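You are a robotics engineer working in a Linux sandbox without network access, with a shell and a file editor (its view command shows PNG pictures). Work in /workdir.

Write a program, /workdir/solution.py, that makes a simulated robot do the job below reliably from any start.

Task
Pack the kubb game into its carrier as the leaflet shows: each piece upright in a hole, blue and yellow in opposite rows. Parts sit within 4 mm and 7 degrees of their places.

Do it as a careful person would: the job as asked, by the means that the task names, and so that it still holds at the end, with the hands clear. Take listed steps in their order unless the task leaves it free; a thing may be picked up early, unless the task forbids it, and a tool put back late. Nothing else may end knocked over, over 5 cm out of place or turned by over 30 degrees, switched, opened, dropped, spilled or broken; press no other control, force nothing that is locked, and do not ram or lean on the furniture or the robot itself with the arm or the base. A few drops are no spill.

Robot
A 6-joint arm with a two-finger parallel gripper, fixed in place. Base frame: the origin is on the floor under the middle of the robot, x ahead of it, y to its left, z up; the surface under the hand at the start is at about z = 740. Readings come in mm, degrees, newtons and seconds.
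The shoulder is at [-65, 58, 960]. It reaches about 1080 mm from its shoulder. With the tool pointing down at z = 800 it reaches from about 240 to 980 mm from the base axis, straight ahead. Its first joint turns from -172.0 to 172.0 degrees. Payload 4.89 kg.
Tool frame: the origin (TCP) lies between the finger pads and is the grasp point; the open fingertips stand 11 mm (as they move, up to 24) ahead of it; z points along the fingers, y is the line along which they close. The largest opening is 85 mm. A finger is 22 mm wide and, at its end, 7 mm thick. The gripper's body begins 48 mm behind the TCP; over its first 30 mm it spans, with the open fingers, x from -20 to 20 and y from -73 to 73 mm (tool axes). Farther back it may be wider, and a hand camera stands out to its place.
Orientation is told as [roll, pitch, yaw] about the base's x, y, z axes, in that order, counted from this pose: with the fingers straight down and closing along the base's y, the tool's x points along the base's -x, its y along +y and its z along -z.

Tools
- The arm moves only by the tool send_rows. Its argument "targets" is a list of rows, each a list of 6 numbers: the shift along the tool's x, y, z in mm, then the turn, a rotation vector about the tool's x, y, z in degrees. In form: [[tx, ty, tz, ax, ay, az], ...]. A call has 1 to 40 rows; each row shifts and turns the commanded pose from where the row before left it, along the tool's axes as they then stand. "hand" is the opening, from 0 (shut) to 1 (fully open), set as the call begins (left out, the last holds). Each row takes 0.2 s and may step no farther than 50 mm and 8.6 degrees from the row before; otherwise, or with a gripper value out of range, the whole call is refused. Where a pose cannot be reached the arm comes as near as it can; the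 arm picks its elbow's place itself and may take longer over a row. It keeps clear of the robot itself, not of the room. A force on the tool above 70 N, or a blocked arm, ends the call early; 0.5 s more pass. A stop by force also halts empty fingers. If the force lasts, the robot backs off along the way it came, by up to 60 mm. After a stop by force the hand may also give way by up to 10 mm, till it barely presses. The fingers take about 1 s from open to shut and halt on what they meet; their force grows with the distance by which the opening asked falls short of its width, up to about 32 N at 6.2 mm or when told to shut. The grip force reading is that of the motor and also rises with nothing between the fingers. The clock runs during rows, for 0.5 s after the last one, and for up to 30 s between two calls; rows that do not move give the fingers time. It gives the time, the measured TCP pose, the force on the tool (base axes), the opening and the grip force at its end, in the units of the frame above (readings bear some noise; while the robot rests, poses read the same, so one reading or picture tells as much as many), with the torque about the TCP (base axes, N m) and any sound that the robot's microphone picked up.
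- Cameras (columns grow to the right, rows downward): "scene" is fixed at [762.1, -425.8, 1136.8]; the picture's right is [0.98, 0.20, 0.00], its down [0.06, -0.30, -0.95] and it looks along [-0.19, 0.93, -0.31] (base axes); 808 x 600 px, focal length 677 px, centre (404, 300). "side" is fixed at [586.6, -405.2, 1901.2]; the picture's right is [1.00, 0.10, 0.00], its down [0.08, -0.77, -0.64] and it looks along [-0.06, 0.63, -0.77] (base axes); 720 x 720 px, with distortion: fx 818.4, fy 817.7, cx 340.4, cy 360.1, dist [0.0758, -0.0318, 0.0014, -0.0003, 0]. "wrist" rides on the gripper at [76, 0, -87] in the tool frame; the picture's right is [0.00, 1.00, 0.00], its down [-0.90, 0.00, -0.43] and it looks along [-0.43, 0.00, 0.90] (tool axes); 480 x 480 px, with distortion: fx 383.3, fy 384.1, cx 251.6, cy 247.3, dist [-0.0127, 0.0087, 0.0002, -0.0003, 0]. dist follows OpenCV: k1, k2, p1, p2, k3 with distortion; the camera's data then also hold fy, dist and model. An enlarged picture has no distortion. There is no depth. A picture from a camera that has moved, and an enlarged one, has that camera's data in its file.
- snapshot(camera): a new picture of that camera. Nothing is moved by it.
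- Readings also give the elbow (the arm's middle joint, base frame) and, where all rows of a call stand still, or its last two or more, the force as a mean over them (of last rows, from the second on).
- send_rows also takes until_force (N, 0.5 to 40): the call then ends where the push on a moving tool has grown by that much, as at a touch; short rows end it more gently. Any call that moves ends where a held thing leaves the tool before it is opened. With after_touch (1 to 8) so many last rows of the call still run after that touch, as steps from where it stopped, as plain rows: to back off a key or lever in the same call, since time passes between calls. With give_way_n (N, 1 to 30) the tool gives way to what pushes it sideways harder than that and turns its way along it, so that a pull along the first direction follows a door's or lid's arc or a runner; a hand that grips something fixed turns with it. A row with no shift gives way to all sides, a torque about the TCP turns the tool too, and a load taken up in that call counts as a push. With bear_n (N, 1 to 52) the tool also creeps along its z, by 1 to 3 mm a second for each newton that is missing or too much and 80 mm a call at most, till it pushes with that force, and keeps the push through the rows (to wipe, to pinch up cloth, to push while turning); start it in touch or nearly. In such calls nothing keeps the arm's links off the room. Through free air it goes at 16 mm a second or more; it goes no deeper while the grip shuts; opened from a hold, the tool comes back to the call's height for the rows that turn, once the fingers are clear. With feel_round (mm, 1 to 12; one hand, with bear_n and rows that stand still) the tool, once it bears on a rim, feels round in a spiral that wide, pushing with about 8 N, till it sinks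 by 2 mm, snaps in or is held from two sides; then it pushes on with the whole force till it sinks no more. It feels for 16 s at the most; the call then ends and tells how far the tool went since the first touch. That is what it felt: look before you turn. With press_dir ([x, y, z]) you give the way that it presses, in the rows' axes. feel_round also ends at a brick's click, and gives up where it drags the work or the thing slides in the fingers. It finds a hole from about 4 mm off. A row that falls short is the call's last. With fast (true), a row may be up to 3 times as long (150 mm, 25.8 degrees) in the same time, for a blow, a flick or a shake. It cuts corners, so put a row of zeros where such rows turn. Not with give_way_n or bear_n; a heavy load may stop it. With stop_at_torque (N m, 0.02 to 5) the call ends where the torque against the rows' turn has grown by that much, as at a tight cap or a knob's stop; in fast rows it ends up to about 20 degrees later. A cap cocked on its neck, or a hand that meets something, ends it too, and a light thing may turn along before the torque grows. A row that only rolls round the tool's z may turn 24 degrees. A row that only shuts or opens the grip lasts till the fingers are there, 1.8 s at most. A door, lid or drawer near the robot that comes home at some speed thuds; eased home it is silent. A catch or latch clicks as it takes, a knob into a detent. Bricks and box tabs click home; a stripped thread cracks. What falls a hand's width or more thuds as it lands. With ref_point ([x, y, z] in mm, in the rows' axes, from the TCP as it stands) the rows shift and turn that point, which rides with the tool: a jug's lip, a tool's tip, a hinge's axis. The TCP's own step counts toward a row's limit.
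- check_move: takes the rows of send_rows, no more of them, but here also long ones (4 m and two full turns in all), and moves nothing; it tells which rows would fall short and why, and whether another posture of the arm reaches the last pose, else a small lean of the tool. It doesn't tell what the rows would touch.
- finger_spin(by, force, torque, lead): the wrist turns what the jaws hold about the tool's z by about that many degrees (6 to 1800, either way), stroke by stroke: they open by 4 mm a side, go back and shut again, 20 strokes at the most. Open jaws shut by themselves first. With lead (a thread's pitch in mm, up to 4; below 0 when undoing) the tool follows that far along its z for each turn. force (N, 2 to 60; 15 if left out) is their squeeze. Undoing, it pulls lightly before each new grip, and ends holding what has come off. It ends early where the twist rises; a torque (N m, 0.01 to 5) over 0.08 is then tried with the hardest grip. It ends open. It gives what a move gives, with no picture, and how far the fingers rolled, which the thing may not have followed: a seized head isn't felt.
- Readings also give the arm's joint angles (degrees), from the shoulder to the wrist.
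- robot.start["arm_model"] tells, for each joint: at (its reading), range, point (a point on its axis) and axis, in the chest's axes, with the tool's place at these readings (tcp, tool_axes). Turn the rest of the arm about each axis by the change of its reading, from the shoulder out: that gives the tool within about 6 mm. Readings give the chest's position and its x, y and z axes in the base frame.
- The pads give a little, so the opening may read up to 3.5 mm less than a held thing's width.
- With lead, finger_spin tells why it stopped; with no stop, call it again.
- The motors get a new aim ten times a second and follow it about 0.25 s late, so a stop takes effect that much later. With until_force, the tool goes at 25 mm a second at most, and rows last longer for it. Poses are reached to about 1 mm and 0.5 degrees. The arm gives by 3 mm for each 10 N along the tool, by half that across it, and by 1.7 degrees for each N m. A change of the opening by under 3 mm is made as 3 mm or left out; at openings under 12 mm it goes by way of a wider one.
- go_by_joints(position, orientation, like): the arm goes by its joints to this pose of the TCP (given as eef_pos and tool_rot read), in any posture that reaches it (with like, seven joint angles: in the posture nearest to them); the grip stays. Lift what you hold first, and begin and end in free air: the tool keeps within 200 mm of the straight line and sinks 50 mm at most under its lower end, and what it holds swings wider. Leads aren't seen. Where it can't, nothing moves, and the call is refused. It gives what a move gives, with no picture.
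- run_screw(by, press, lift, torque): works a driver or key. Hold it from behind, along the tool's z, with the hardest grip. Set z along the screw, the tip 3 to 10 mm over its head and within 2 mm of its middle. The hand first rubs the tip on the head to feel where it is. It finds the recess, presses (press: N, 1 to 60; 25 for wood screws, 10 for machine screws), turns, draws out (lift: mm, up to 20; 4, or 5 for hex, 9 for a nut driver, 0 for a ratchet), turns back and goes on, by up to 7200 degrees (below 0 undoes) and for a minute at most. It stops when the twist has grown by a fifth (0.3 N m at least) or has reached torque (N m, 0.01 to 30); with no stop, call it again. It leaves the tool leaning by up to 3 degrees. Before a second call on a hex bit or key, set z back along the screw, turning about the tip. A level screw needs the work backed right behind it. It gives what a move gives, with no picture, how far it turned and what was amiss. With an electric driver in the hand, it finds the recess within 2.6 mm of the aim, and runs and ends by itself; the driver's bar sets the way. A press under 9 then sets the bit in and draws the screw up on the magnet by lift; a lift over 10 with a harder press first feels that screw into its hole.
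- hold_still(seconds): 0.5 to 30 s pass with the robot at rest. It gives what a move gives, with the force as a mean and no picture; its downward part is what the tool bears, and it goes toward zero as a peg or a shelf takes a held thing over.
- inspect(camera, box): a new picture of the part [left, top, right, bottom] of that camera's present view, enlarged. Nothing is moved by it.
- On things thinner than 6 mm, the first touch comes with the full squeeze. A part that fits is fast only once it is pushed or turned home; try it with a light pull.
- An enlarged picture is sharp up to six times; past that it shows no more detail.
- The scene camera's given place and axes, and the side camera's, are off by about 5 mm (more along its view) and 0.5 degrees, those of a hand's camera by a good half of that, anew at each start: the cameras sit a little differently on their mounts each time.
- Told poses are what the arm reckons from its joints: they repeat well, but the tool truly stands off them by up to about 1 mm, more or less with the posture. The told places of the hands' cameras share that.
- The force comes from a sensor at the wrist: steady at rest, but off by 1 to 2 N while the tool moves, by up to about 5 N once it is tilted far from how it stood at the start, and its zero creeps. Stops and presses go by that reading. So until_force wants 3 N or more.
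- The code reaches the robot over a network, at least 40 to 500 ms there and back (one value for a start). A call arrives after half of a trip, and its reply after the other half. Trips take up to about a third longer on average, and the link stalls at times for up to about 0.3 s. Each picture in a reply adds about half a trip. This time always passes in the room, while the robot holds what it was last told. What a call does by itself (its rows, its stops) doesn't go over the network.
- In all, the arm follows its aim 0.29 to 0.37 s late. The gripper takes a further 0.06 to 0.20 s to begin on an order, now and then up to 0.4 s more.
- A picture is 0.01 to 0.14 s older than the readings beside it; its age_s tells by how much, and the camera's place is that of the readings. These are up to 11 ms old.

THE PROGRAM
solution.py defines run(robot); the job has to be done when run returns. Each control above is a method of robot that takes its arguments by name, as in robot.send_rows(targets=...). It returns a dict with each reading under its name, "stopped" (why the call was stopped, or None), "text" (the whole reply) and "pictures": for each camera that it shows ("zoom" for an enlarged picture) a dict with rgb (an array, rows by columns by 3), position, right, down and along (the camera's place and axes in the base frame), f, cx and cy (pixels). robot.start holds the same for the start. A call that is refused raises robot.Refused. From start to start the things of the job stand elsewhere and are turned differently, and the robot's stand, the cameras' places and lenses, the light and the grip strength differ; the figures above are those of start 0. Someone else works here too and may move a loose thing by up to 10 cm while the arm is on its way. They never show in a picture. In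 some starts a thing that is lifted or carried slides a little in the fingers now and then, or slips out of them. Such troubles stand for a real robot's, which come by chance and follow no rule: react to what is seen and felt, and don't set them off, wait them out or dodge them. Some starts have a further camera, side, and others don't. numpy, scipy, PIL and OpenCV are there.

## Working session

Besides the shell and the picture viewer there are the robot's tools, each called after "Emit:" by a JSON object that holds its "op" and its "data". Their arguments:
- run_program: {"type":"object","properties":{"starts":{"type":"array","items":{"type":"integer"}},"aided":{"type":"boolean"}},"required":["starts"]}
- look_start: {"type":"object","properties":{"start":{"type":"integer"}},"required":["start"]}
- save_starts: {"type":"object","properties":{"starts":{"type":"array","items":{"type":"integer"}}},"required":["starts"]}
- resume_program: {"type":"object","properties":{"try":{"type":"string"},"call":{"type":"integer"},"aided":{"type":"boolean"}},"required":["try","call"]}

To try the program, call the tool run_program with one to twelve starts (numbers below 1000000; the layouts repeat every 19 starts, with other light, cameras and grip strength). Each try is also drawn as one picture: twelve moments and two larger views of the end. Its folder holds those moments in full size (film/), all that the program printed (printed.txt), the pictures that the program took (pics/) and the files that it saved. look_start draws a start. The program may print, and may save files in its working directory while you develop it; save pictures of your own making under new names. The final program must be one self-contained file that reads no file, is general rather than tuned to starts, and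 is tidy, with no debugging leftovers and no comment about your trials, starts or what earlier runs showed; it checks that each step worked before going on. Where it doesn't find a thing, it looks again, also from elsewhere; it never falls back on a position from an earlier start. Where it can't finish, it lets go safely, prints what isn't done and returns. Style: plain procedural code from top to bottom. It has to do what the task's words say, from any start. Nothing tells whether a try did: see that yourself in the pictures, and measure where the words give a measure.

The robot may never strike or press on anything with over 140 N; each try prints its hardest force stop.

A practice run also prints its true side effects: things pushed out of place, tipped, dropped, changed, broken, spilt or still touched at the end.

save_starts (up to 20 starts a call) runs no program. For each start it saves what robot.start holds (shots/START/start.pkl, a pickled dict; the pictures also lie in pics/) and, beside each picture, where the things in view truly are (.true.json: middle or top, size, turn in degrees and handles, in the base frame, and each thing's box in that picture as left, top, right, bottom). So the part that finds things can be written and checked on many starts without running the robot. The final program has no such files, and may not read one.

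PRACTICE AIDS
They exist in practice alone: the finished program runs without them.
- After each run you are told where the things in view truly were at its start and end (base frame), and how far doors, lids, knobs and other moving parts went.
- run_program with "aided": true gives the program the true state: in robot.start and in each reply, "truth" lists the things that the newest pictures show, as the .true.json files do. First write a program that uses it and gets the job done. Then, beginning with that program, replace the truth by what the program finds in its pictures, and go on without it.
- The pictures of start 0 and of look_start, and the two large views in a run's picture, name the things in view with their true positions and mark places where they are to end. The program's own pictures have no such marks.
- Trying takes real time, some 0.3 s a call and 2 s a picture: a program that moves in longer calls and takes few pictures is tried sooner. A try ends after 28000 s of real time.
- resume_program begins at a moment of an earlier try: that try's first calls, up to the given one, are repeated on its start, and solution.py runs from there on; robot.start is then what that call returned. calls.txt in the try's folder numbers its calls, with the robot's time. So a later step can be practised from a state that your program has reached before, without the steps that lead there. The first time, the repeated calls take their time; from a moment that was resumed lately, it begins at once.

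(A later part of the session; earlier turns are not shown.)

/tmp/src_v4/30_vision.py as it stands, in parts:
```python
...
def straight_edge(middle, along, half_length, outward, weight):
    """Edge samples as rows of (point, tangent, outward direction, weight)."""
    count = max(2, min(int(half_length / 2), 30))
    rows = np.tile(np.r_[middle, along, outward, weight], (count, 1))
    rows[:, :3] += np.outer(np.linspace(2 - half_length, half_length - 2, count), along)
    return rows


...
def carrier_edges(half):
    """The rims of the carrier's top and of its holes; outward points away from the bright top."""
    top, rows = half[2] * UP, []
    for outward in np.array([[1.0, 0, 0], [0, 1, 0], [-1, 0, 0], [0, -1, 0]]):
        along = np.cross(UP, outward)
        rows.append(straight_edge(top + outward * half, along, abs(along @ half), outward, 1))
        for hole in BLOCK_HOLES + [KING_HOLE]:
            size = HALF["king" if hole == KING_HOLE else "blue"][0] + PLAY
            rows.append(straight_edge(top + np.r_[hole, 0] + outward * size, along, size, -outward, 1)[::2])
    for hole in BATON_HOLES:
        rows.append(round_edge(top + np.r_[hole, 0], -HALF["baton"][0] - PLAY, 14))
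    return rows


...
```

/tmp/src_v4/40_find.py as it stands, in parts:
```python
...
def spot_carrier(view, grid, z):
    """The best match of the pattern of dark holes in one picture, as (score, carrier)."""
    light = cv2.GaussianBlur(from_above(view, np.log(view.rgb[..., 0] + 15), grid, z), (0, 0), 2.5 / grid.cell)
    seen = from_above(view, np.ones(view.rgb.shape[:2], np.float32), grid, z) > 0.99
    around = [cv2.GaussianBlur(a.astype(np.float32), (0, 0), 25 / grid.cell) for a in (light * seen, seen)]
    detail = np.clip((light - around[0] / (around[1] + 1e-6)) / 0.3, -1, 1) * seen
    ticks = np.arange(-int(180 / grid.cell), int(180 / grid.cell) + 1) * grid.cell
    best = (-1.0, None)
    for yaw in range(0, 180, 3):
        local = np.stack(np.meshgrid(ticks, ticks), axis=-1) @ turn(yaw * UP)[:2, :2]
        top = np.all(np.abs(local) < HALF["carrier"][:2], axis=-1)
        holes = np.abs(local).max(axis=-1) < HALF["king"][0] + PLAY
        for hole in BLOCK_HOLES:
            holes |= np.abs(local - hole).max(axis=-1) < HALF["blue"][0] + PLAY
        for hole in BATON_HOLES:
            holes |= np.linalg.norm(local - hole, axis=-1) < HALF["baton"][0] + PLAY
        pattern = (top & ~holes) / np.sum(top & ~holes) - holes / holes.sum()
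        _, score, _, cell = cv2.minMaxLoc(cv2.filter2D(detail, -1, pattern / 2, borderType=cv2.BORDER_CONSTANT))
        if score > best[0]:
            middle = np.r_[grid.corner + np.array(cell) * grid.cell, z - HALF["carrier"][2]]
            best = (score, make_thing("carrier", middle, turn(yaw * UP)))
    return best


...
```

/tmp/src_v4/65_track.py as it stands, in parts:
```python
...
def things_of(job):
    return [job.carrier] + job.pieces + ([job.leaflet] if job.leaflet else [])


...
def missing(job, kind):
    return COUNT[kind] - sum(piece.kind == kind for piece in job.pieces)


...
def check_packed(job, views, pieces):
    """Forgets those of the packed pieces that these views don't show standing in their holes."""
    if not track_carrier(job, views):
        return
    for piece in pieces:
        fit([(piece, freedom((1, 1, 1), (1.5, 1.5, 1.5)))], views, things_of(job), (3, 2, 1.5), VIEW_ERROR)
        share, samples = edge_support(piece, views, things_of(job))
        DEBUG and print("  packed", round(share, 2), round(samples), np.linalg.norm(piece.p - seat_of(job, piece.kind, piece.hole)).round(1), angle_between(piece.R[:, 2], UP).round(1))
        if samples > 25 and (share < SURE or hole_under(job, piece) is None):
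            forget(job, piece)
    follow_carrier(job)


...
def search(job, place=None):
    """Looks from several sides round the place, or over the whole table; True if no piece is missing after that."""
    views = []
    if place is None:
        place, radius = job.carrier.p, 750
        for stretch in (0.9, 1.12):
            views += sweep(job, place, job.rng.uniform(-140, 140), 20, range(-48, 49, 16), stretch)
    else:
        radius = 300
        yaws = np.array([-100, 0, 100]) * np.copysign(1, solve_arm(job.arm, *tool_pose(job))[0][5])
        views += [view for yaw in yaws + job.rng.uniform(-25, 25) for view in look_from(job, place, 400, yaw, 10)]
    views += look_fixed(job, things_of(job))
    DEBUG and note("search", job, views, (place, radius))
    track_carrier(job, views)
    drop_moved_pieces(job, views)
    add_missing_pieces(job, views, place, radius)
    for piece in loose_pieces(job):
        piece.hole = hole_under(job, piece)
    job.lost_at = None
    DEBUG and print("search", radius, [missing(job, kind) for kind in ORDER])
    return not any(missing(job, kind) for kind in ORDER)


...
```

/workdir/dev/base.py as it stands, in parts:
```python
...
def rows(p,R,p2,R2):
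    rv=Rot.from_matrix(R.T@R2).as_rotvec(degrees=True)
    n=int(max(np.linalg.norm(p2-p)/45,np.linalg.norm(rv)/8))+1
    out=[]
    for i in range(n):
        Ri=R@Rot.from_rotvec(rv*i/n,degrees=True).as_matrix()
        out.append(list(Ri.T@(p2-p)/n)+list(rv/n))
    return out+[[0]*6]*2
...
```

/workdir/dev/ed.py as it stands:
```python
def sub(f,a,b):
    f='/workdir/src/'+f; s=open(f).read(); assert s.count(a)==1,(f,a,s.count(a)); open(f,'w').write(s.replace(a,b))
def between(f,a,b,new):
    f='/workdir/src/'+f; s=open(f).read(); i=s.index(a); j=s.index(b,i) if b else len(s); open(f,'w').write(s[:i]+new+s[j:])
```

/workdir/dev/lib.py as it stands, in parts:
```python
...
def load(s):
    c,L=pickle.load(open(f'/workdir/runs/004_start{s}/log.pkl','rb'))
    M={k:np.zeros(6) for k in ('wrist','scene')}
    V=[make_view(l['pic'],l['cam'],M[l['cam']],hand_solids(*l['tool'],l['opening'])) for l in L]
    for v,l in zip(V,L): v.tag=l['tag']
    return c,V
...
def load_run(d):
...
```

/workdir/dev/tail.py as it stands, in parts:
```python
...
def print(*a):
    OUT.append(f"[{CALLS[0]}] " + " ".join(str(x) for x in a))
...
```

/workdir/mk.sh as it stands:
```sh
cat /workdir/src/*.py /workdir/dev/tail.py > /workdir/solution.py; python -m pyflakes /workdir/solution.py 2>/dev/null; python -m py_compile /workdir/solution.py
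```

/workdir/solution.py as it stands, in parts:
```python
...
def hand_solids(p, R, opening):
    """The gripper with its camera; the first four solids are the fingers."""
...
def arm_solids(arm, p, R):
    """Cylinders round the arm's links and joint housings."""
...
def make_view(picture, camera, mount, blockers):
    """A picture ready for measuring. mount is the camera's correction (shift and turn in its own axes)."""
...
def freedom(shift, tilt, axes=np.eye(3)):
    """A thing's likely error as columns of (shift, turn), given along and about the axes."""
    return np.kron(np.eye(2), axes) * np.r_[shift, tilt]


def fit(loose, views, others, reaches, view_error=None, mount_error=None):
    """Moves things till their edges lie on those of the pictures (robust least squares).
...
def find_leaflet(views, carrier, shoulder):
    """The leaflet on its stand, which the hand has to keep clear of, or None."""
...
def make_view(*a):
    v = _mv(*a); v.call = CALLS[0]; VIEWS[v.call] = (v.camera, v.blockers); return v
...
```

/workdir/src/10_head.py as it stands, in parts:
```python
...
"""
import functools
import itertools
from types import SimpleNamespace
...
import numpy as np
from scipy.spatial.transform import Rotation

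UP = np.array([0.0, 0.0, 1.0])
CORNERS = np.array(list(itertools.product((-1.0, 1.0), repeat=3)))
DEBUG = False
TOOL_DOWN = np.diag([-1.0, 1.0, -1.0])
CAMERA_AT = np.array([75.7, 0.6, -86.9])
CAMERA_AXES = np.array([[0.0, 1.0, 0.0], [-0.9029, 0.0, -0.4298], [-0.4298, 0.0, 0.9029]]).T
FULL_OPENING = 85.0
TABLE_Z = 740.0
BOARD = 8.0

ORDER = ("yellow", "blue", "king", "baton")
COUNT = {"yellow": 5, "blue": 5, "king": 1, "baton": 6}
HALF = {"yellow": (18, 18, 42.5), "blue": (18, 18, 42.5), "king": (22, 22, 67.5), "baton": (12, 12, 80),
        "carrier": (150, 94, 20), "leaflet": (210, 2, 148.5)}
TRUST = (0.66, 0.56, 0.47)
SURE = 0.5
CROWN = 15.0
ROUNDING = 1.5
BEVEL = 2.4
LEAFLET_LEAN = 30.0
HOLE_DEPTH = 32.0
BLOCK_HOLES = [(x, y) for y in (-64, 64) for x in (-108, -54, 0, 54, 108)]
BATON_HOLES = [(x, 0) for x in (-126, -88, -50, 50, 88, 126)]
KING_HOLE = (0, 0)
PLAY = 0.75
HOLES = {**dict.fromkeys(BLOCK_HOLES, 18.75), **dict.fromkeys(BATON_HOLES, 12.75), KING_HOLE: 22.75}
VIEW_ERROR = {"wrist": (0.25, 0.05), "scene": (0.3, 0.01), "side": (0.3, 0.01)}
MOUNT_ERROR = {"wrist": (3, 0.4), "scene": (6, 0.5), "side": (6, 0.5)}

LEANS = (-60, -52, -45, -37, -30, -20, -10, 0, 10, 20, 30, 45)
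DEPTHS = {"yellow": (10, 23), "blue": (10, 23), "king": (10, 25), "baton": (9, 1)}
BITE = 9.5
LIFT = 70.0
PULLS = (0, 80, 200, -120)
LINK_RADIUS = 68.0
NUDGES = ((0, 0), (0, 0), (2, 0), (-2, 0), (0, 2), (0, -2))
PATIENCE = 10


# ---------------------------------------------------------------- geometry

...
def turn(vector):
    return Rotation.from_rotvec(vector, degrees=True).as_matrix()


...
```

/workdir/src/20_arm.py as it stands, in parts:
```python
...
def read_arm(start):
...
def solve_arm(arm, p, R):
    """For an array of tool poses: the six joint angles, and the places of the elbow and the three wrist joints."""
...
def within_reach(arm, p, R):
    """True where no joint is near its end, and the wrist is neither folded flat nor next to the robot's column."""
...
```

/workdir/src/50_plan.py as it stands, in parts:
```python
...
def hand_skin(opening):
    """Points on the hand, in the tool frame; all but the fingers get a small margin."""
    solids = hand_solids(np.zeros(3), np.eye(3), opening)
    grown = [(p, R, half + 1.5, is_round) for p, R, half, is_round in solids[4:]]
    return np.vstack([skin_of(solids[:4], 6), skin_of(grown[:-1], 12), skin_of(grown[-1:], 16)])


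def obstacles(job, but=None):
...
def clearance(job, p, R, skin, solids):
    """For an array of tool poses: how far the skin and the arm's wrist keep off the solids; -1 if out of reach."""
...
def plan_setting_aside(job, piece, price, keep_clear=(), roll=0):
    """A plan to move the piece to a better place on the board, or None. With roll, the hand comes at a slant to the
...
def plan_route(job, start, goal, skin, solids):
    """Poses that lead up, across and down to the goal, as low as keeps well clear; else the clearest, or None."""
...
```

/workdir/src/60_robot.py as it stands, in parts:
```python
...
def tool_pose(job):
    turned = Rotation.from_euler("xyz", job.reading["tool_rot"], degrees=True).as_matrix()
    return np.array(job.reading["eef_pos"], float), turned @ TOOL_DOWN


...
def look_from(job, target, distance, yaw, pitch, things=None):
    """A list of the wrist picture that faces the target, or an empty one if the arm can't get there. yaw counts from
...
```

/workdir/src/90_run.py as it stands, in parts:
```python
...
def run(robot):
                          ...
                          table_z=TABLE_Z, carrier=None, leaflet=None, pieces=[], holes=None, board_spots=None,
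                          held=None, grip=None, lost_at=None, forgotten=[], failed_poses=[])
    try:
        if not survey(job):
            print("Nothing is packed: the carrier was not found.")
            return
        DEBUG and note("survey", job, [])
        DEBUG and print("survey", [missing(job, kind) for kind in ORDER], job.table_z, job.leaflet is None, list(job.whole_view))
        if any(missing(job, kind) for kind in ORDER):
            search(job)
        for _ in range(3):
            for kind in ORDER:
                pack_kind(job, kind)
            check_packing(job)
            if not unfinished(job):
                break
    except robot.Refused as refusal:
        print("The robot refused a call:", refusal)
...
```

Emit:
{"op": "run_program", "data": {"starts": [321,322,320,319,310,327,332,331]}}

```text
start 321: the program ran to its end; ended at 884 s after 479 calls; force stops 0; side effects: none; picture: runs/020_start321/film.png
truly, at the start (base frame, mm): kubb carrier middle [547.0, 578.0, 760.0], turned 44.0 degrees; kubb block middle [243.0, 672.0, 766.0], turned 111.0 degrees; kubb block middle [331.0, 847.0, 790.0], turned 61.0 degrees; kubb block middle [341.0, 682.0, 790.0], turned -142.0 degrees; kubb block middle [179.0, 723.0, 790.0], turned 113.0 degrees; kubb block middle [288.0, 717.0, 790.0], turned -45.0 degrees; kubb block middle [237.0, 906.0, 790.0], turned -19.0 degrees; kubb block middle [424.0, 853.0, 766.0], turned 111.0 degrees; kubb block middle [200.0, 805.0, 766.0], turned 111.0 degrees; kubb block middle [333.0, 762.0, 766.0], turned 111.0 degrees; kubb block middle [344.0, 926.0, 790.0], turned 73.0 degrees; throwing baton middle [657.0, 264.0, 760.0], turned -130.0 degrees; throwing baton middle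 [690.0, 304.0, 760.0], turned -130.0 degrees; throwing baton middle [723.0, 344.0, 760.0], turned -130.0 degrees; throwing baton middle [757.0, 384.0, 760.0], turned -130.0 degrees; throwing baton middle [790.0, 424.0, 760.0], turned -130.0 degrees
truly, at the end (base frame, mm): kubb carrier middle [547.0, 578.0, 760.0], turned 44.0 degrees; kubb block middle [514.0, 458.0, 790.0], turned 44.0 degrees; kubb block middle [552.0, 495.0, 790.0], turned 44.0 degrees; kubb block middle [631.0, 569.0, 790.0], turned 134.0 degrees; kubb block middle [591.0, 532.0, 790.0], turned 44.0 degrees; kubb block middle [670.0, 607.0, 790.0], turned -46.0 degrees; kubb block middle [580.0, 698.0, 790.0], turned -46.0 degrees; kubb block middle [503.0, 624.0, 790.0], turned 44.0 degrees; kubb block middle [464.0, 587.0, 790.0], turned 44.0 degrees; kubb block middle [424.0, 549.0, 790.0], turned 44.0 degrees; kubb block middle [541.0, 661.0, 790.0], turned 44.0 degrees; throwing baton middle [637.0, 665.0, 828.0], turned 14.0 degrees; throwing baton middle [610.0, 638.0, 828.0], turned 44.0 degrees; throwing baton middle [583.0, 612.0, 828.0], turned 44.0 degrees; throwing baton middle [511.0, 542.0, 828.0], turned 44.0 degrees; throwing baton middle [484.0, 516.0, 828.0], turned 44.0 degrees
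calls 479 cpu 102 [479] All pieces stand in their holes.

start 322: the program ran to its end; ended at 843 s after 468 calls; force stops 0; side effects: none; picture: runs/020_start322/film.png
truly, at the start (base frame, mm): kubb carrier middle [509.0, 511.0, 760.0], turned -115.0 degrees; kubb block middle [254.0, 589.0, 766.0], turned -94.0 degrees; kubb block middle [264.0, 767.0, 790.0], turned -56.0 degrees; kubb block middle [375.0, 736.0, 790.0], turned 131.0 degrees; kubb block middle [170.0, 680.0, 790.0], turned -50.0 degrees; kubb block middle [280.0, 649.0, 790.0], turned 170.0 degrees; kubb block middle [328.0, 793.0, 790.0], turned 125.0 degrees; kubb block middle [442.0, 763.0, 766.0], turned -94.0 degrees; kubb block middle [217.0, 724.0, 766.0], turned -94.0 degrees; kubb block middle [348.0, 676.0, 766.0], turned -94.0 degrees; kubb block middle [382.0, 841.0, 790.0], turned -113.0 degrees; throwing baton middle [658.0, 168.0, 760.0], turned -138.0 degrees; throwing baton middle [697.0, 202.0, 760.0], turned -138.0 degrees; throwing baton middle [736.0, 236.0, 760.0], turned -138.0 degrees; throwing baton middle [775.0, 271.0, 760.0], turned -138.0 degrees; throwing baton middle [814.0, 305.0, 760.0], turned -138.0 degrees
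truly, at the end (base frame, mm): 
calls 468 cpu 127 [468] All pieces stand in their holes.

start 320: the program ran to its end; ended at 826 s after 516 calls; force stops 0; side effects: none; picture: runs/020_start320/film.png
truly, at the start (base frame, mm): kubb carrier middle [519.0, 606.0, 760.0], turned -127.0 degrees; kubb block middle [201.0, 704.0, 766.0], turned 134.0 degrees; kubb block middle [199.0, 902.0, 790.0], turned 127.0 degrees; kubb block middle [345.0, 832.0, 790.0], turned -54.0 degrees; kubb block middle [119.0, 796.0, 790.0], turned -51.0 degrees; kubb block middle [296.0, 711.0, 790.0], turned -31.0 degrees; kubb block middle [281.0, 900.0, 790.0], turned 52.0 degrees; kubb block middle [392.0, 875.0, 766.0], turned 134.0 degrees; kubb block middle [167.0, 839.0, 766.0], turned 134.0 degrees; kubb block middle [297.0, 789.0, 766.0], turned 134.0 degrees; kubb block middle [276.0, 989.0, 790.0], turned 150.0 degrees; throwing baton middle [651.0, 274.0, 760.0], turned -139.0 degrees; throwing baton middle [691.0, 309.0, 760.0], turned -139.0 degrees; throwing baton middle [730.0, 343.0, 760.0], turned -139.0 degrees; throwing baton middle [769.0, 377.0, 760.0], turned -139.0 degrees; throwing baton middle [809.0, 411.0, 760.0], turned -139.0 degrees
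truly, at the end (base frame, mm): 
calls 516 cpu 131 [516] All pieces stand in their holes.

start 319: the program ran to its end; ended at 778 s after 489 calls; force stops 0; side effects: none; picture: runs/020_start319/film.png
truly, at the start (base frame, mm): kubb carrier middle [379.0, 592.0, 760.0], turned 131.0 degrees; kubb block middle [102.0, 672.0, 766.0], turned -34.0 degrees; kubb block middle [116.0, 830.0, 790.0], turned 63.0 degrees; kubb block middle [199.0, 839.0, 790.0], turned 15.0 degrees; kubb block middle [14.0, 759.0, 790.0], turned -48.0 degrees; kubb block middle [147.0, 717.0, 790.0], turned -45.0 degrees; kubb block middle [98.0, 914.0, 790.0], turned -117.0 degrees; kubb block middle [283.0, 853.0, 766.0], turned -34.0 degrees; kubb block middle [59.0, 805.0, 766.0], turned -34.0 degrees; kubb block middle [192.0, 762.0, 766.0], turned -34.0 degrees; kubb block middle [166.0, 967.0, 790.0], turned -83.0 degrees; throwing baton middle [518.0, 246.0, 760.0], turned -139.0 degrees; throwing baton middle [557.0, 280.0, 760.0], turned -139.0 degrees; throwing baton middle [597.0, 314.0, 760.0], turned -139.0 degrees; throwing baton middle [636.0, 348.0, 760.0], turned -139.0 degrees; throwing baton middle [676.0, 381.0, 760.0], turned -139.0 degrees
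truly, at the end (base frame, mm): 
calls 489 cpu 118 [489] All pieces stand in their holes.

start 310: the program ran to its end; ended at 797 s after 510 calls; force stops 0; side effects: none; picture: runs/020_start310/film.png
truly, at the start (base frame, mm): kubb carrier middle [560.0, 541.0, 760.0], turned -121.0 degrees; kubb block middle [247.0, 643.0, 766.0], turned 109.0 degrees; kubb block middle [277.0, 819.0, 790.0], turned -63.0 degrees; kubb block middle [421.0, 728.0, 790.0], turned -55.0 degrees; kubb block middle [174.0, 743.0, 790.0], turned -57.0 degrees; kubb block middle [284.0, 690.0, 790.0], turned -92.0 degrees; kubb block middle [388.0, 778.0, 790.0], turned -7.0 degrees; kubb block middle [454.0, 795.0, 766.0], turned 109.0 degrees; kubb block middle [226.0, 781.0, 766.0], turned 109.0 degrees; kubb block middle [351.0, 719.0, 766.0], turned 109.0 degrees; kubb block middle [331.0, 919.0, 790.0], turned -44.0 degrees; throwing baton middle [713.0, 164.0, 760.0], turned -137.0 degrees; throwing baton middle [751.0, 200.0, 760.0], turned -137.0 degrees; throwing baton middle [789.0, 235.0, 760.0], turned -137.0 degrees; throwing baton middle [827.0, 270.0, 760.0], turned -137.0 degrees; throwing baton middle [866.0, 305.0, 760.0], turned -137.0 degrees
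truly, at the end (base frame, mm): kubb carrier middle [560.0, 541.0, 760.0], turned -121.0 degrees; kubb block middle [450.0, 481.0, 790.0], turned 59.0 degrees; kubb block middle [476.0, 527.0, 790.0], turned -31.0 degrees; kubb block middle [505.0, 574.0, 790.0], turned -31.0 degrees; kubb block middle [532.0, 620.0, 790.0], turned -31.0 degrees; kubb block middle [560.0, 666.0, 790.0], turned -121.0 degrees; kubb block middle [642.0, 554.0, 790.0], turned -31.0 degrees; kubb block middle [587.0, 462.0, 790.0], turned 59.0 degrees; kubb block middle [558.0, 415.0, 790.0], turned 59.0 degrees; kubb block middle [615.0, 508.0, 790.0], turned -31.0 degrees; kubb block middle [670.0, 599.0, 790.0], turned -31.0 degrees; throwing baton middle [625.0, 648.0, 828.0], turned 29.0 degrees; throwing baton middle [605.0, 615.0, 828.0], turned 59.0 degrees; throwing baton middle [585.0, 584.0, 828.0], turned 59.0 degrees; throwing baton middle [514.0, 465.0, 828.0], turned 44.0 degrees; throwing baton middle [494.0, 432.0, 828.0], turned 45.0 degrees
calls 510 cpu 103 [510] All pieces stand in their holes.

start 327: the program ran to its end; ended at 740 s after 476 calls; force stops 0; side effects: none; picture: runs/020_start327/film.png
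truly, at the start (base frame, mm): kubb carrier middle [475.0, 459.0, 760.0], turned -52.0 degrees; kubb block middle [172.0, 530.0, 766.0], turned 61.0 degrees; kubb block middle [175.0, 709.0, 790.0], turned -54.0 degrees; kubb block middle [218.0, 567.0, 790.0], turned 149.0 degrees; kubb block middle [52.0, 614.0, 790.0], turned 58.0 degrees; kubb block middle [354.0, 626.0, 790.0], turned 178.0 degrees; kubb block middle [183.0, 786.0, 790.0], turned 137.0 degrees; kubb block middle [353.0, 711.0, 766.0], turned 61.0 degrees; kubb block middle [130.0, 663.0, 766.0], turned 61.0 degrees; kubb block middle [263.0, 621.0, 766.0], turned 61.0 degrees; kubb block middle [239.0, 747.0, 790.0], turned 90.0 degrees; throwing baton middle [599.0, 79.0, 760.0], turned -133.0 degrees; throwing baton middle [635.0, 117.0, 760.0], turned -133.0 degrees; throwing baton middle [671.0, 154.0, 760.0], turned -133.0 degrees; throwing baton middle [706.0, 192.0, 760.0], turned -133.0 degrees; throwing baton middle [742.0, 230.0, 760.0], turned -133.0 degrees
truly, at the end (base frame, mm): kubb carrier middle [475.0, 459.0, 760.0], turned -52.0 degrees; kubb block middle [491.0, 335.0, 790.0], turned 128.0 degrees; kubb block middle [457.0, 377.0, 790.0], turned -142.0 degrees; kubb block middle [358.0, 505.0, 790.0], turned 128.0 degrees; kubb block middle [391.0, 462.0, 790.0], turned 128.0 degrees; kubb block middle [424.0, 420.0, 790.0], turned 38.0 degrees; kubb block middle [459.0, 584.0, 790.0], turned 38.0 degrees; kubb block middle [526.0, 498.0, 790.0], turned 128.0 degrees; kubb block middle [558.0, 455.0, 790.0], turned 128.0 degrees; kubb block middle [590.0, 413.0, 790.0], turned -52.0 degrees; kubb block middle [492.0, 540.0, 790.0], turned -142.0 degrees; throwing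 baton middle [397.0, 558.0, 828.0], turned 53.0 degrees; throwing baton middle [420.0, 528.0, 828.0], turned 98.0 degrees; throwing baton middle [443.0, 499.0, 828.0], turned 128.0 degrees; throwing baton middle [505.0, 419.0, 828.0], turned 112.0 degrees; throwing baton middle [528.0, 389.0, 828.0], turned 98.0 degrees
calls 476 cpu 126 [476] All pieces stand in their holes.

start 332: the program ran to its end; ended at 757 s after 478 calls; force stops 0; side effects: none; picture: runs/020_start332/film.png
truly, at the start (base frame, mm): kubb carrier middle [487.0, 622.0, 760.0], turned 57.0 degrees; kubb block middle [256.0, 677.0, 766.0], turned 48.0 degrees; kubb block middle [134.0, 790.0, 790.0], turned 109.0 degrees; kubb block middle [419.0, 778.0, 790.0], turned 133.0 degrees; kubb block middle [162.0, 731.0, 790.0], turned -133.0 degrees; kubb block middle [341.0, 852.0, 790.0], turned -46.0 degrees; kubb block middle [290.0, 903.0, 790.0], turned -39.0 degrees; kubb block middle [425.0, 869.0, 766.0], turned 48.0 degrees; kubb block middle [205.0, 807.0, 766.0], turned 48.0 degrees; kubb block middle [341.0, 773.0, 766.0], turned 48.0 degrees; kubb block middle [354.0, 944.0, 790.0], turned 76.0 degrees; throwing baton middle [666.0, 234.0, 760.0], turned -144.0 degrees; throwing baton middle [708.0, 265.0, 760.0], turned -144.0 degrees; throwing baton middle [751.0, 295.0, 760.0], turned -144.0 degrees; throwing baton middle [793.0, 325.0, 760.0], turned -144.0 degrees; throwing baton middle [835.0, 356.0, 760.0], turned -144.0 degrees
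truly, at the end (base frame, mm): kubb carrier middle [487.0, 622.0, 760.0], turned 57.0 degrees; kubb block middle [374.0, 566.0, 790.0], turned 57.0 degrees; kubb block middle [463.0, 701.0, 790.0], turned 57.0 degrees; kubb block middle [493.0, 747.0, 790.0], turned 147.0 degrees; kubb block middle [434.0, 657.0, 790.0], turned -123.0 degrees; kubb block middle [404.0, 612.0, 790.0], turned -33.0 degrees; kubb block middle [571.0, 632.0, 790.0], turned -123.0 degrees; kubb block middle [480.0, 496.0, 790.0], turned 57.0 degrees; kubb block middle [540.0, 587.0, 790.0], turned 57.0 degrees; kubb block middle [510.0, 541.0, 790.0], turned 56.0 degrees; kubb block middle [599.0, 677.0, 790.0], turned 56.0 degrees; throwing baton middle [556.0, 727.0, 828.0], turned 26.0 degrees; throwing baton middle [535.0, 695.0, 828.0], turned 41.0 degrees; throwing baton middle [514.0, 663.0, 828.0], turned 57.0 degrees; throwing baton middle [460.0, 580.0, 828.0], turned 42.0 degrees; throwing baton middle [438.0, 548.0, 828.0], turned 42.0 degrees
calls 478 cpu 100 [478] All pieces stand in their holes.

start 331: the program ran to its end; ended at 776 s after 497 calls; force stops 0; side effects: none; picture: runs/020_start331/film.png
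truly, at the start (base frame, mm): kubb carrier middle [523.0, 549.0, 760.0], turned 51.0 degrees; kubb block middle [304.0, 623.0, 766.0], turned -172.0 degrees; kubb block middle [385.0, 801.0, 790.0], turned 20.0 degrees; kubb block middle [437.0, 761.0, 790.0], turned -50.0 degrees; kubb block middle [349.0, 665.0, 790.0], turned -144.0 degrees; kubb block middle [328.0, 769.0, 790.0], turned -44.0 degrees; kubb block middle [381.0, 910.0, 790.0], turned 156.0 degrees; kubb block middle [482.0, 807.0, 766.0], turned -172.0 degrees; kubb block middle [259.0, 755.0, 766.0], turned -172.0 degrees; kubb block middle [393.0, 715.0, 766.0], turned -172.0 degrees; kubb block middle [425.0, 872.0, 790.0], turned -52.0 degrees; throwing baton middle [734.0, 169.0, 760.0], turned -147.0 degrees; throwing baton middle [778.0, 197.0, 760.0], turned -147.0 degrees; throwing baton middle [822.0, 225.0, 760.0], turned -147.0 degrees; throwing baton middle [866.0, 253.0, 760.0], turned -147.0 degrees; throwing baton middle [909.0, 281.0, 760.0], turned -147.0 degrees
truly, at the end (base frame, mm): kubb carrier middle [523.0, 549.0, 760.0], turned 51.0 degrees; kubb block middle [405.0, 505.0, 790.0], turned 52.0 degrees; kubb block middle [507.0, 631.0, 790.0], turned 51.0 degrees; kubb block middle [473.0, 590.0, 790.0], turned -39.0 degrees; kubb block middle [540.0, 674.0, 790.0], turned -128.0 degrees; kubb block middle [440.0, 548.0, 790.0], turned -129.0 degrees; kubb block middle [506.0, 426.0, 790.0], turned 142.0 degrees; kubb block middle [606.0, 552.0, 790.0], turned 51.0 degrees; kubb block middle [641.0, 594.0, 790.0], turned 52.0 degrees; kubb block middle [573.0, 510.0, 790.0], turned 51.0 degrees; kubb block middle [540.0, 468.0, 790.0], turned -129.0 degrees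; throwing baton middle [602.0, 648.0, 828.0], turned 22.0 degrees; throwing baton middle [577.0, 618.0, 828.0], turned 51.0 degrees; throwing baton middle [554.0, 589.0, 828.0], turned 51.0 degrees; throwing baton middle [492.0, 510.0, 828.0], turned 51.0 degrees; throwing baton middle [468.0, 480.0, 828.0], turned 35.0 degrees
calls 497 cpu 113 [497] All pieces stand in their holes.
```

```bash
cd /workdir && sh ev.sh 020; cat > dev/ends.py <<'EOF'
import cv2,numpy as np,sys
run=sys.argv[1]; ims=[]
for s in sys.argv[2:]:
    im=cv2.imread(f'/workdir/runs/{run}_start{s}/film.png')[600:]
    im=np.hstack([im[:,50:590],im[:,760:1160]]); cv2.putText(im,s,(8,26),0,.9,(0,255,255),2); ims.append(im)
if len(ims)%2: ims.append(np.zeros_like(ims[0]))
cv2.imwrite('/workdir/pics/a.jpg',np.vstack([np.hstack(ims[i:i+2]) for i in range(0,len(ims),2)]),[1,90])
EOF
python dev/ends.py 020 322 320 319; cp pics/a.jpg pics/b.jpg; python dev/ends.py 015 200 202
```

```text
== 020_start310
[102] yellow [351. 719. 766.] (0, -64) 2 SLIP [111] 9:
== 020_start319
== 020_start320
[90] yellow [392. 875. 766.] (0, 64) 3 2 SLIP [99] 7:
[159] blue [296. 711. 791.] None 1 3 284 SLIP [167] 3:
[361] baton [651. 276. 760.] (126, 0) 3 2 577.0
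   [381] bottom [ 0.5 0.3 -29.8] True
== 020_start321
== 020_start322
[338] baton [697. 201. 761.] (88, 0) 3 2 606.4
   [342] doubt baton [853. 340. 760.] 0.49 79
== 020_start327
== 020_start331
[225] blue [328. 770. 790.] (0, 64) 1 1  SLIP [233] 3:
== 020_start332
```

View /workdir/pics/b.jpg

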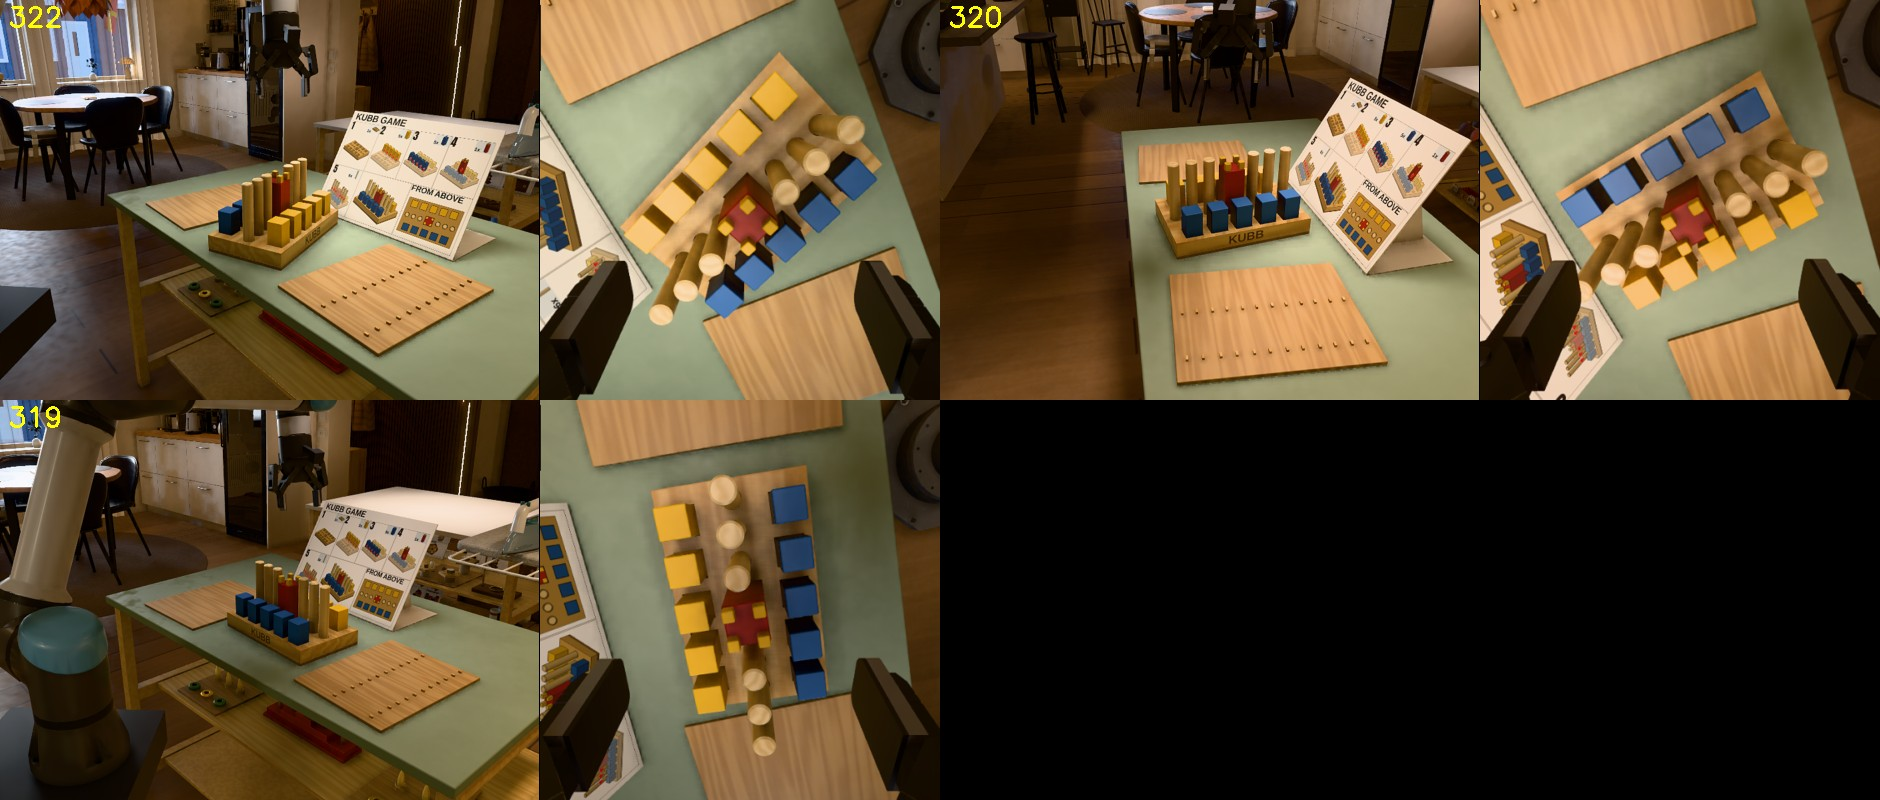

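View /workdir/pics/a.jpg

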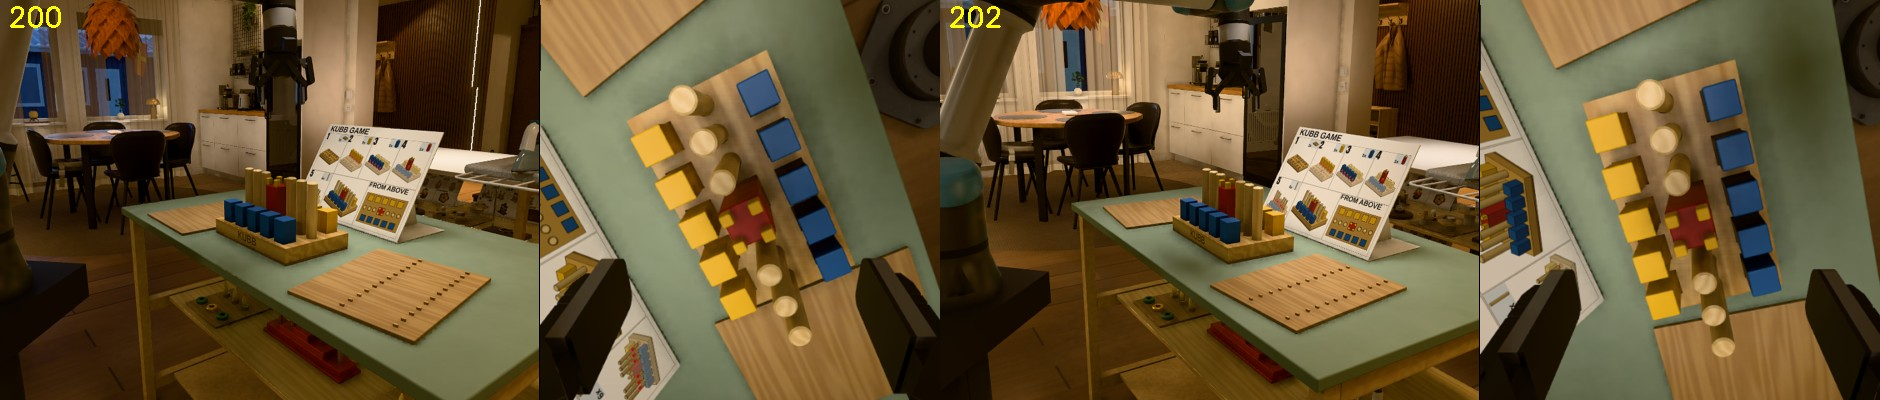

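```bash
cd /workdir && export OMP_NUM_THREADS=1; cat > dev/t36.py <<'EOF'
exec(open('/workdir/dev/lib.py').read())
import os
rng=np.random.default_rng(0); stuck=[]; outside=[]
for s in sorted(map(int,os.listdir('/workdir/shots'))):
    st=pickle.load(open(f'/workdir/shots/{s}/start.pkl','rb'))
    job=SimpleNamespace(arm=read_arm(st),reading=st,carrier=None,leaflet=None,pieces=[],table_z=740)
    p,R=tool_pose(job); p[2]=max(p[2],1100)
    if not within_reach(job.arm,p,R): outside.append(s)
    for b in (10,85):
        goal=(job.arm.shoulder+turn(b*UP)@[650,0,200],turn((b-120)*UP)@turn([0,25,0])@TOOL_DOWN)
        if plan_route(job,(p,R),goal,hand_skin(85),[]) is None: stuck.append((s,b))
print('starts outside',outside,'stuck',stuck)
job=SimpleNamespace(**load_run('020_start327')[0][0][2]); sol=obstacles(job)
def pose():
    return (job.arm.shoulder*[1,1,0]+turn(rng.uniform(10,90)*UP)@[rng.uniform(420,950),0,rng.uniform(880,1000)],
            turn(turn(rng.uniform(0,360)*UP)@[rng.uniform(0,60),0,0])@turn(rng.uniform(0,360)*UP)@TOOL_DOWN)
n=bad=0
while n<60:
    p,R=pose()
    if not within_reach(job.arm,p,R) or clearance(job,p[None],R[None],hand_skin(50),sol)[0]<10: continue
    q,S=p+rng.normal(size=3)*4,turn(rng.normal(size=3)*2)@R
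    if within_reach(job.arm,q,S): continue
    n+=1; b=rng.uniform(10,90)
    goal=(job.arm.shoulder+turn(b*UP)@[650,0,150],turn((b+rng.uniform(-100,100))*UP)@TOOL_DOWN)
    if plan_route(job,(q,S),goal,hand_skin(50),sol) is None: bad+=1; print(solve_arm(job.arm,q,S)[0].round())
print(n,'marginal starts, stuck',bad)
EOF
timeout 560 python dev/t36.py
```

```text
starts outside [] stuck []
60 marginal starts, stuck 0
```

```bash
cd /workdir && cp -r src /tmp/src_v5 && python - <<'EOF'
exec(open('dev/ed.py').read())
between('10_head.py','UP = np.array','# ---------------------------------------------------------------- geometry','''UP = np.array([0.0, 0.0, 1.0])
CORNERS = np.array(list(itertools.product((-1.0, 1.0), repeat=3)))
DEBUG = False

# The robot; the wrist camera's place and axes are in the tool frame.
TOOL_DOWN = np.diag([-1.0, 1.0, -1.0])
CAMERA_AT = np.array([75.7, 0.6, -86.9])
CAMERA_AXES = np.array([[0.0, 1.0, 0.0], [-0.9029, 0.0, -0.4298], [-0.4298, 0.0, 0.9029]]).T
FULL_OPENING = 85.0
LINK_RADIUS = 68.0

# The game, with half sizes; a hole is named by its place in the carrier's frame.
ORDER = ("yellow", "blue", "king", "baton")
COUNT = {"yellow": 5, "blue": 5, "king": 1, "baton": 6}
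HALF = {"yellow": (18, 18, 42.5), "blue": (18, 18, 42.5), "king": (22, 22, 67.5), "baton": (12, 12, 80),
        "carrier": (150, 94, 20), "leaflet": (210, 2, 148.5)}
BLOCK_HOLES = [(x, y) for y in (-64, 64) for x in (-108, -54, 0, 54, 108)]
BATON_HOLES = [(x, 0) for x in (-126, -88, -50, 50, 88, 126)]
KING_HOLE = (0, 0)
HOLES = {**dict.fromkeys(BLOCK_HOLES, 18.75), **dict.fromkeys(BATON_HOLES, 12.75), KING_HOLE: 22.75}
HOLE_DEPTH = 32.0
TABLE_Z = 740.0             # roughly; it is measured on the carrier
BOARD = 8.0                 # thickness of the boards under the loose pieces
CROWN = 15.0                # height of the king's studs
ROUNDING = 1.5              # radius of the blocks' edges
BEVEL = 2.4                 # radius of the batons' edges
LEAFLET_LEAN = 30.0

# Seeing; the cameras' likely errors are (shift, turn).
TRUST = (0.66, 0.56, 0.47)  # support that a new find needs, from clear to faint
SURE = 0.5                  # support that a known thing needs to be believed
VIEW_ERROR = {"wrist": (0.25, 0.05), "scene": (0.3, 0.01), "side": (0.3, 0.01)}
MOUNT_ERROR = {"wrist": (3, 0.4), "scene": (6, 0.5), "side": (6, 0.5)}

# Handling; a grip is a lean of the hand and a depth under the piece's top.
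LEANS = (-60, -52, -45, -37, -30, -20, -10, 0, 10, 20, 30, 45)
DEPTHS = {"yellow": (10, 23), "blue": (10, 23), "king": (10, 25), "baton": (9, 1)}
BITE = 9.5                  # how far leaning pads reach past the piece's axis
LIFT = 70.0                 # height from which the hand comes straight down
PULLS = (0, 80, 200, -120)  # detours toward the robot that a route may take
NUDGES = ((0, 0), (0, 0), (2, 0), (-2, 0), (0, 2), (0, -2))
PATIENCE = 10               # setbacks in a row before a kind of piece is left


''')
sub('30_vision.py','''            size = HALF["king" if hole == KING_HOLE else "blue"][0] + PLAY
            rows.append(straight_edge(top + np.r_[hole, 0] + outward * size, along, size, -outward, 1)[::2])''',
'''            size = HOLES[hole]
            rows.append(straight_edge(top + np.r_[hole, 0] + outward * size, along, size, -outward, 1)[::2])''')
sub('30_vision.py','-HALF["baton"][0] - PLAY','-HOLES[hole]')
sub('40_find.py','HALF["king"][0] + PLAY','HOLES[KING_HOLE]')
sub('40_find.py','HALF["blue"][0] + PLAY','HOLES[hole]')
sub('40_find.py','HALF["baton"][0] + PLAY','HOLES[hole]')
EOF
cat > final.sh <<'EOF'
cat /workdir/src/*.py | grep -v DEBUG > /workdir/solution.py; python -m py_compile /workdir/solution.py
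EOF
sh final.sh; wc solution.py; awk 'length>120{print FILENAME":"FNR": "length": "$0}' solution.py; grep -n "print\|open(\|import " solution.py; python - <<'EOF'
import ast,builtins,re
s=open('/workdir/solution.py').read(); t=ast.parse(s)
top=[n.name for n in t.body if isinstance(n,ast.FunctionDef)]+[x.id for n in t.body if isinstance(n,ast.Assign) for x in n.targets]
loads={n.id for n in ast.walk(t) if isinstance(n,ast.Name) and isinstance(n.ctx,ast.Load)}
print('unused top',[n for n in top if n not in loads])
known=set(top)|set(dir(builtins))|{'np','cv2','functools','itertools','SimpleNamespace','Rotation'}
for f in t.body:
    if isinstance(f,ast.FunctionDef):
        st={n.id for n in ast.walk(f) if isinstance(n,ast.Name) and isinstance(n.ctx,ast.Store)}|{a.arg for a in ast.walk(f) if isinstance(a,ast.arg)}|{g.name for g in ast.walk(f) if isinstance(g,ast.FunctionDef) and g is not f}
        ld={n.id for n in ast.walk(f) if isinstance(n,ast.Name) and isinstance(n.ctx,ast.Load)}
        if st-ld-{'_'} or ld-st-known: print(f.name,'unused',st-ld-{'_'},'undefined',ld-st-known)
        if st&set(top): print(f.name,'shadows',st&set(top))
print('blank runs',len(re.findall(r'\n{4,}',s)),repr(s[-60:]))
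EOF
```

```text
 1517  9966 76044 solution.py
solution.py:1025: 122:         plans = [plan_setting_aside(job, piece, 0, roll=roll) for piece in filter(is_lying, pieces) for roll in (-15, 15)]
solution.py:1120: 121:     return make_view(picture, camera, whole.mount, hand_solids(p, R, job.reading["opening"]) + arm_solids(job.arm, p, R))
solution.py:1266: 123:     close = [view for yaw, pitch in ((-110, 5), (0, -15), (110, 5)) for view in look_from(job, carrier.p, 350, yaw, pitch)]
solution.py:1316: 122:     fit([(piece, freedom((1.5, 0.3, 1.5), (0.15, 1.5, 0.2), R)), (carrier, freedom((0.5, 0.5, 0.3), (0.02, 0.02, 0.15)))],
7:import functools
8:import itertools
9:from types import SimpleNamespace
11:import cv2
12:import numpy as np
13:from scipy.spatial.transform import Rotation
1499:            print("Nothing is packed: the carrier was not found.")
1510:        print("The robot refused a call:", refusal)
1515:        print("Not packed:", ", ".join(f"{count} x {kind}" for kind, count in left.items() if count))
1517:        print("All pieces stand in their holes.")Sorry: IndentationError: unexpected indent (solution.py, line 1321)Traceback (most recent call last):
  File "<stdin>", line 2, in <module>
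    return compile(source, filename, mode, flags,
                   _feature_version=feature_version, optimize=optimize)
  File "<unknown>", line 1321
    [tuple(np.round(edge_support(piece, [v], things_of(job)), 2).tolist()) for v in views])
IndentationError: unexpected indent
```

```bash
cd /workdir && python - <<'EOF'
exec(open('dev/ed.py').read())
sub('65_track.py','''.round(1),
                    [tuple''','''.round(1), [tuple''')
sub('50_plan.py','''        plans = [plan_setting_aside(job, piece, 0, roll=roll) for piece in filter(is_lying, pieces) for roll in (-15, 15)]''',
'''        plans = [plan_setting_aside(job, piece, 0, roll=roll)
                 for piece in pieces if is_lying(piece) for roll in (-15, 15)]''')
sub('60_robot.py','''    return make_view(picture, camera, whole.mount, hand_solids(p, R, job.reading["opening"]) + arm_solids(job.arm, p, R))''',
'''    blockers = hand_solids(p, R, job.reading["opening"]) + arm_solids(job.arm, p, R)
    return make_view(picture, camera, whole.mount, blockers)''')
sub('65_track.py','''    close = [view for yaw, pitch in ((-110, 5), (0, -15), (110, 5)) for view in look_from(job, carrier.p, 350, yaw, pitch)]''',
'''    close = [view for yaw, pitch in ((-110, 5), (0, -15), (110, 5))
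             for view in look_from(job, carrier.p, 350, yaw, pitch)]''')
sub('65_track.py','''    fit([(piece, freedom((1.5, 0.3, 1.5), (0.15, 1.5, 0.2), R)), (carrier, freedom((0.5, 0.5, 0.3), (0.02, 0.02, 0.15)))],
        views, things_of(job), (2, 1.5, 1, 1), errors)''',
'''    loose = [(piece, freedom((1.5, 0.3, 1.5), (0.15, 1.5, 0.2), R)),
             (carrier, freedom((0.5, 0.5, 0.3), (0.02, 0.02, 0.15)))]
    fit(loose, views, things_of(job), (2, 1.5, 1, 1), errors)''')
sub('65_track.py','''range(-48, 49, 16), stretch)
''','''range(-48, 49, 16), stretch)
        job.leaflet = job.leaflet or find_leaflet(views, job.carrier, job.arm.shoulder)
''')
sub('90_run.py','''        if any(missing(job, kind) for kind in ORDER):
            search(job)''','''        if job.leaflet is None or any(missing(job, kind) for kind in ORDER):
            search(job)''')
EOF
sh final.sh; awk 'length>120{print FILENAME":"FNR": "length": "$0}' solution.py; cat > dev/lint.py <<'EOF'
import ast,builtins,re
s=open('/workdir/solution.py').read(); t=ast.parse(s)
top=[n.name for n in t.body if isinstance(n,ast.FunctionDef)]+[x.id for n in t.body if isinstance(n,ast.Assign) for x in n.targets]
loads={n.id for n in ast.walk(t) if isinstance(n,ast.Name) and isinstance(n.ctx,ast.Load)}
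print('unused top',[n for n in top if n not in loads])
known=set(top)|set(dir(builtins))|{'np','cv2','functools','itertools','SimpleNamespace','Rotation'}
for f in t.body:
    if isinstance(f,ast.FunctionDef):
        st={n.id for n in ast.walk(f) if isinstance(n,ast.Name) and isinstance(n.ctx,ast.Store)}|{a.arg for a in ast.walk(f) if isinstance(a,ast.arg)}|{g.name for g in ast.walk(f) if isinstance(g,ast.FunctionDef) and g is not f}
        ld={n.id for n in ast.walk(f) if isinstance(n,ast.Name) and isinstance(n.ctx,ast.Load)}
        if st-ld-{'_'} or ld-st-known: print(f.name,'unused',st-ld-{'_'},'undefined',ld-st-known)
        if st&set(top): print(f.name,'shadows',st&set(top))
print('blank runs',len(re.findall(r'\n{4,}',s)),repr(s[-60:]))
EOF
python dev/lint.py; grep -n -i "debug\|trial\|start [0-9]\|note(" solution.py; sed -n '/the job$/,$p' solution.py; md5sum solution.py; cp solution.py /tmp/final_v1.py
```

```text
unused top ['run']
place_view shadows {'shift'}
freedom shadows {'shift'}
measure_in_hand unused {'samples'} undefined set()
run unused set() undefined {'refusal'}
blank runs 0 '    else:\n        print("All pieces stand in their holes.")\n'
649:    start, trials = thing.p, []
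654:        trials.append((share * samples / (samples + 10) - doubt, thing.p, thing.R))
655:    _, thing.p, thing.R = max(trials, key=lambda trial: trial[0])
750:    trials = []
760:        trials.append((weight * share * samples / (samples + 8), piece.p, piece.R, share, samples))
761:    _, piece.p, piece.R, share, samples = max(trials, key=lambda trial: trial[0])
# ---------------------------------------------------------------- the job

def unfinished(job):
    return [kind for kind in ORDER if free_holes(job, kind)]


def pack_kind(job, kind):
    """Packs the pieces of one kind, looking again after each setback, till all are in or nothing more helps."""
    setbacks = 0
    while free_holes(job, kind) and setbacks < PATIENCE:
        if job.lost_at is not None and not search(job, job.lost_at):
            search(job)
        pieces = loose_pieces(job, kind)
        plan = plan_step(job, pieces) if pieces else None
        if plan is not None and carry_out(job, plan):
            setbacks = 0
            continue
        setbacks += 1 if plan is not None else 3
        if plan is None and pieces:
            forget(job, pieces[job.rng.integers(len(pieces))])
        elif plan is None or setbacks % 4 == 0:
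            search(job)


def check_packing(job):
    """Looks at the carrier from above and forgets each piece that isn't in its hole."""
    top = job.carrier.p + 60 * UP
    views = [view for yaw in (-60, 60) for view in look_from(job, top, 380, yaw, 10)]
    packed = [piece for piece in job.pieces if piece.hole is not None]
    check_packed(job, views + look_fixed(job, packed + [job.carrier]), packed)


def run(robot):
    job = SimpleNamespace(robot=robot, reading=robot.start, arm=read_arm(robot.start), rng=np.random.default_rng(0),
                          whole_view={camera: make_view(picture, camera, np.zeros(6), [])
                                      for camera, picture in robot.start["pictures"].items()},
                          fixed_cameras=[camera for camera in robot.start["pictures"] if camera != "wrist"],
                          table_z=TABLE_Z, carrier=None, leaflet=None, pieces=[], holes=None, board_spots=None,
                          held=None, grip=None, lost_at=None, forgotten=[], failed_poses=[])
    try:
        if not survey(job):
            print("Nothing is packed: the carrier was not found.")
            return
        if job.leaflet is None or any(missing(job, kind) for kind in ORDER):
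            search(job)
        for _ in range(3):
            for kind in ORDER:
                pack_kind(job, kind)
            check_packing(job)
            if not unfinished(job):
                break
    except robot.Refused as refusal:
        print("The robot refused a call:", refusal)
        if job.held is not None:
            lower_and_let_go(job, 2 * job.held.half[0] + 8)
    left = {kind: COUNT[kind] - sum(t.kind == kind and t.hole is not None for t in job.pieces) for kind in ORDER}
    if any(left.values()):
        print("Not packed:", ", ".join(f"{count} x {kind}" for kind, count in left.items() if count))
    else:
        print("All pieces stand in their holes.")
86b4fdfde76743bfb85dcf8487b4d7ad  solution.py
```

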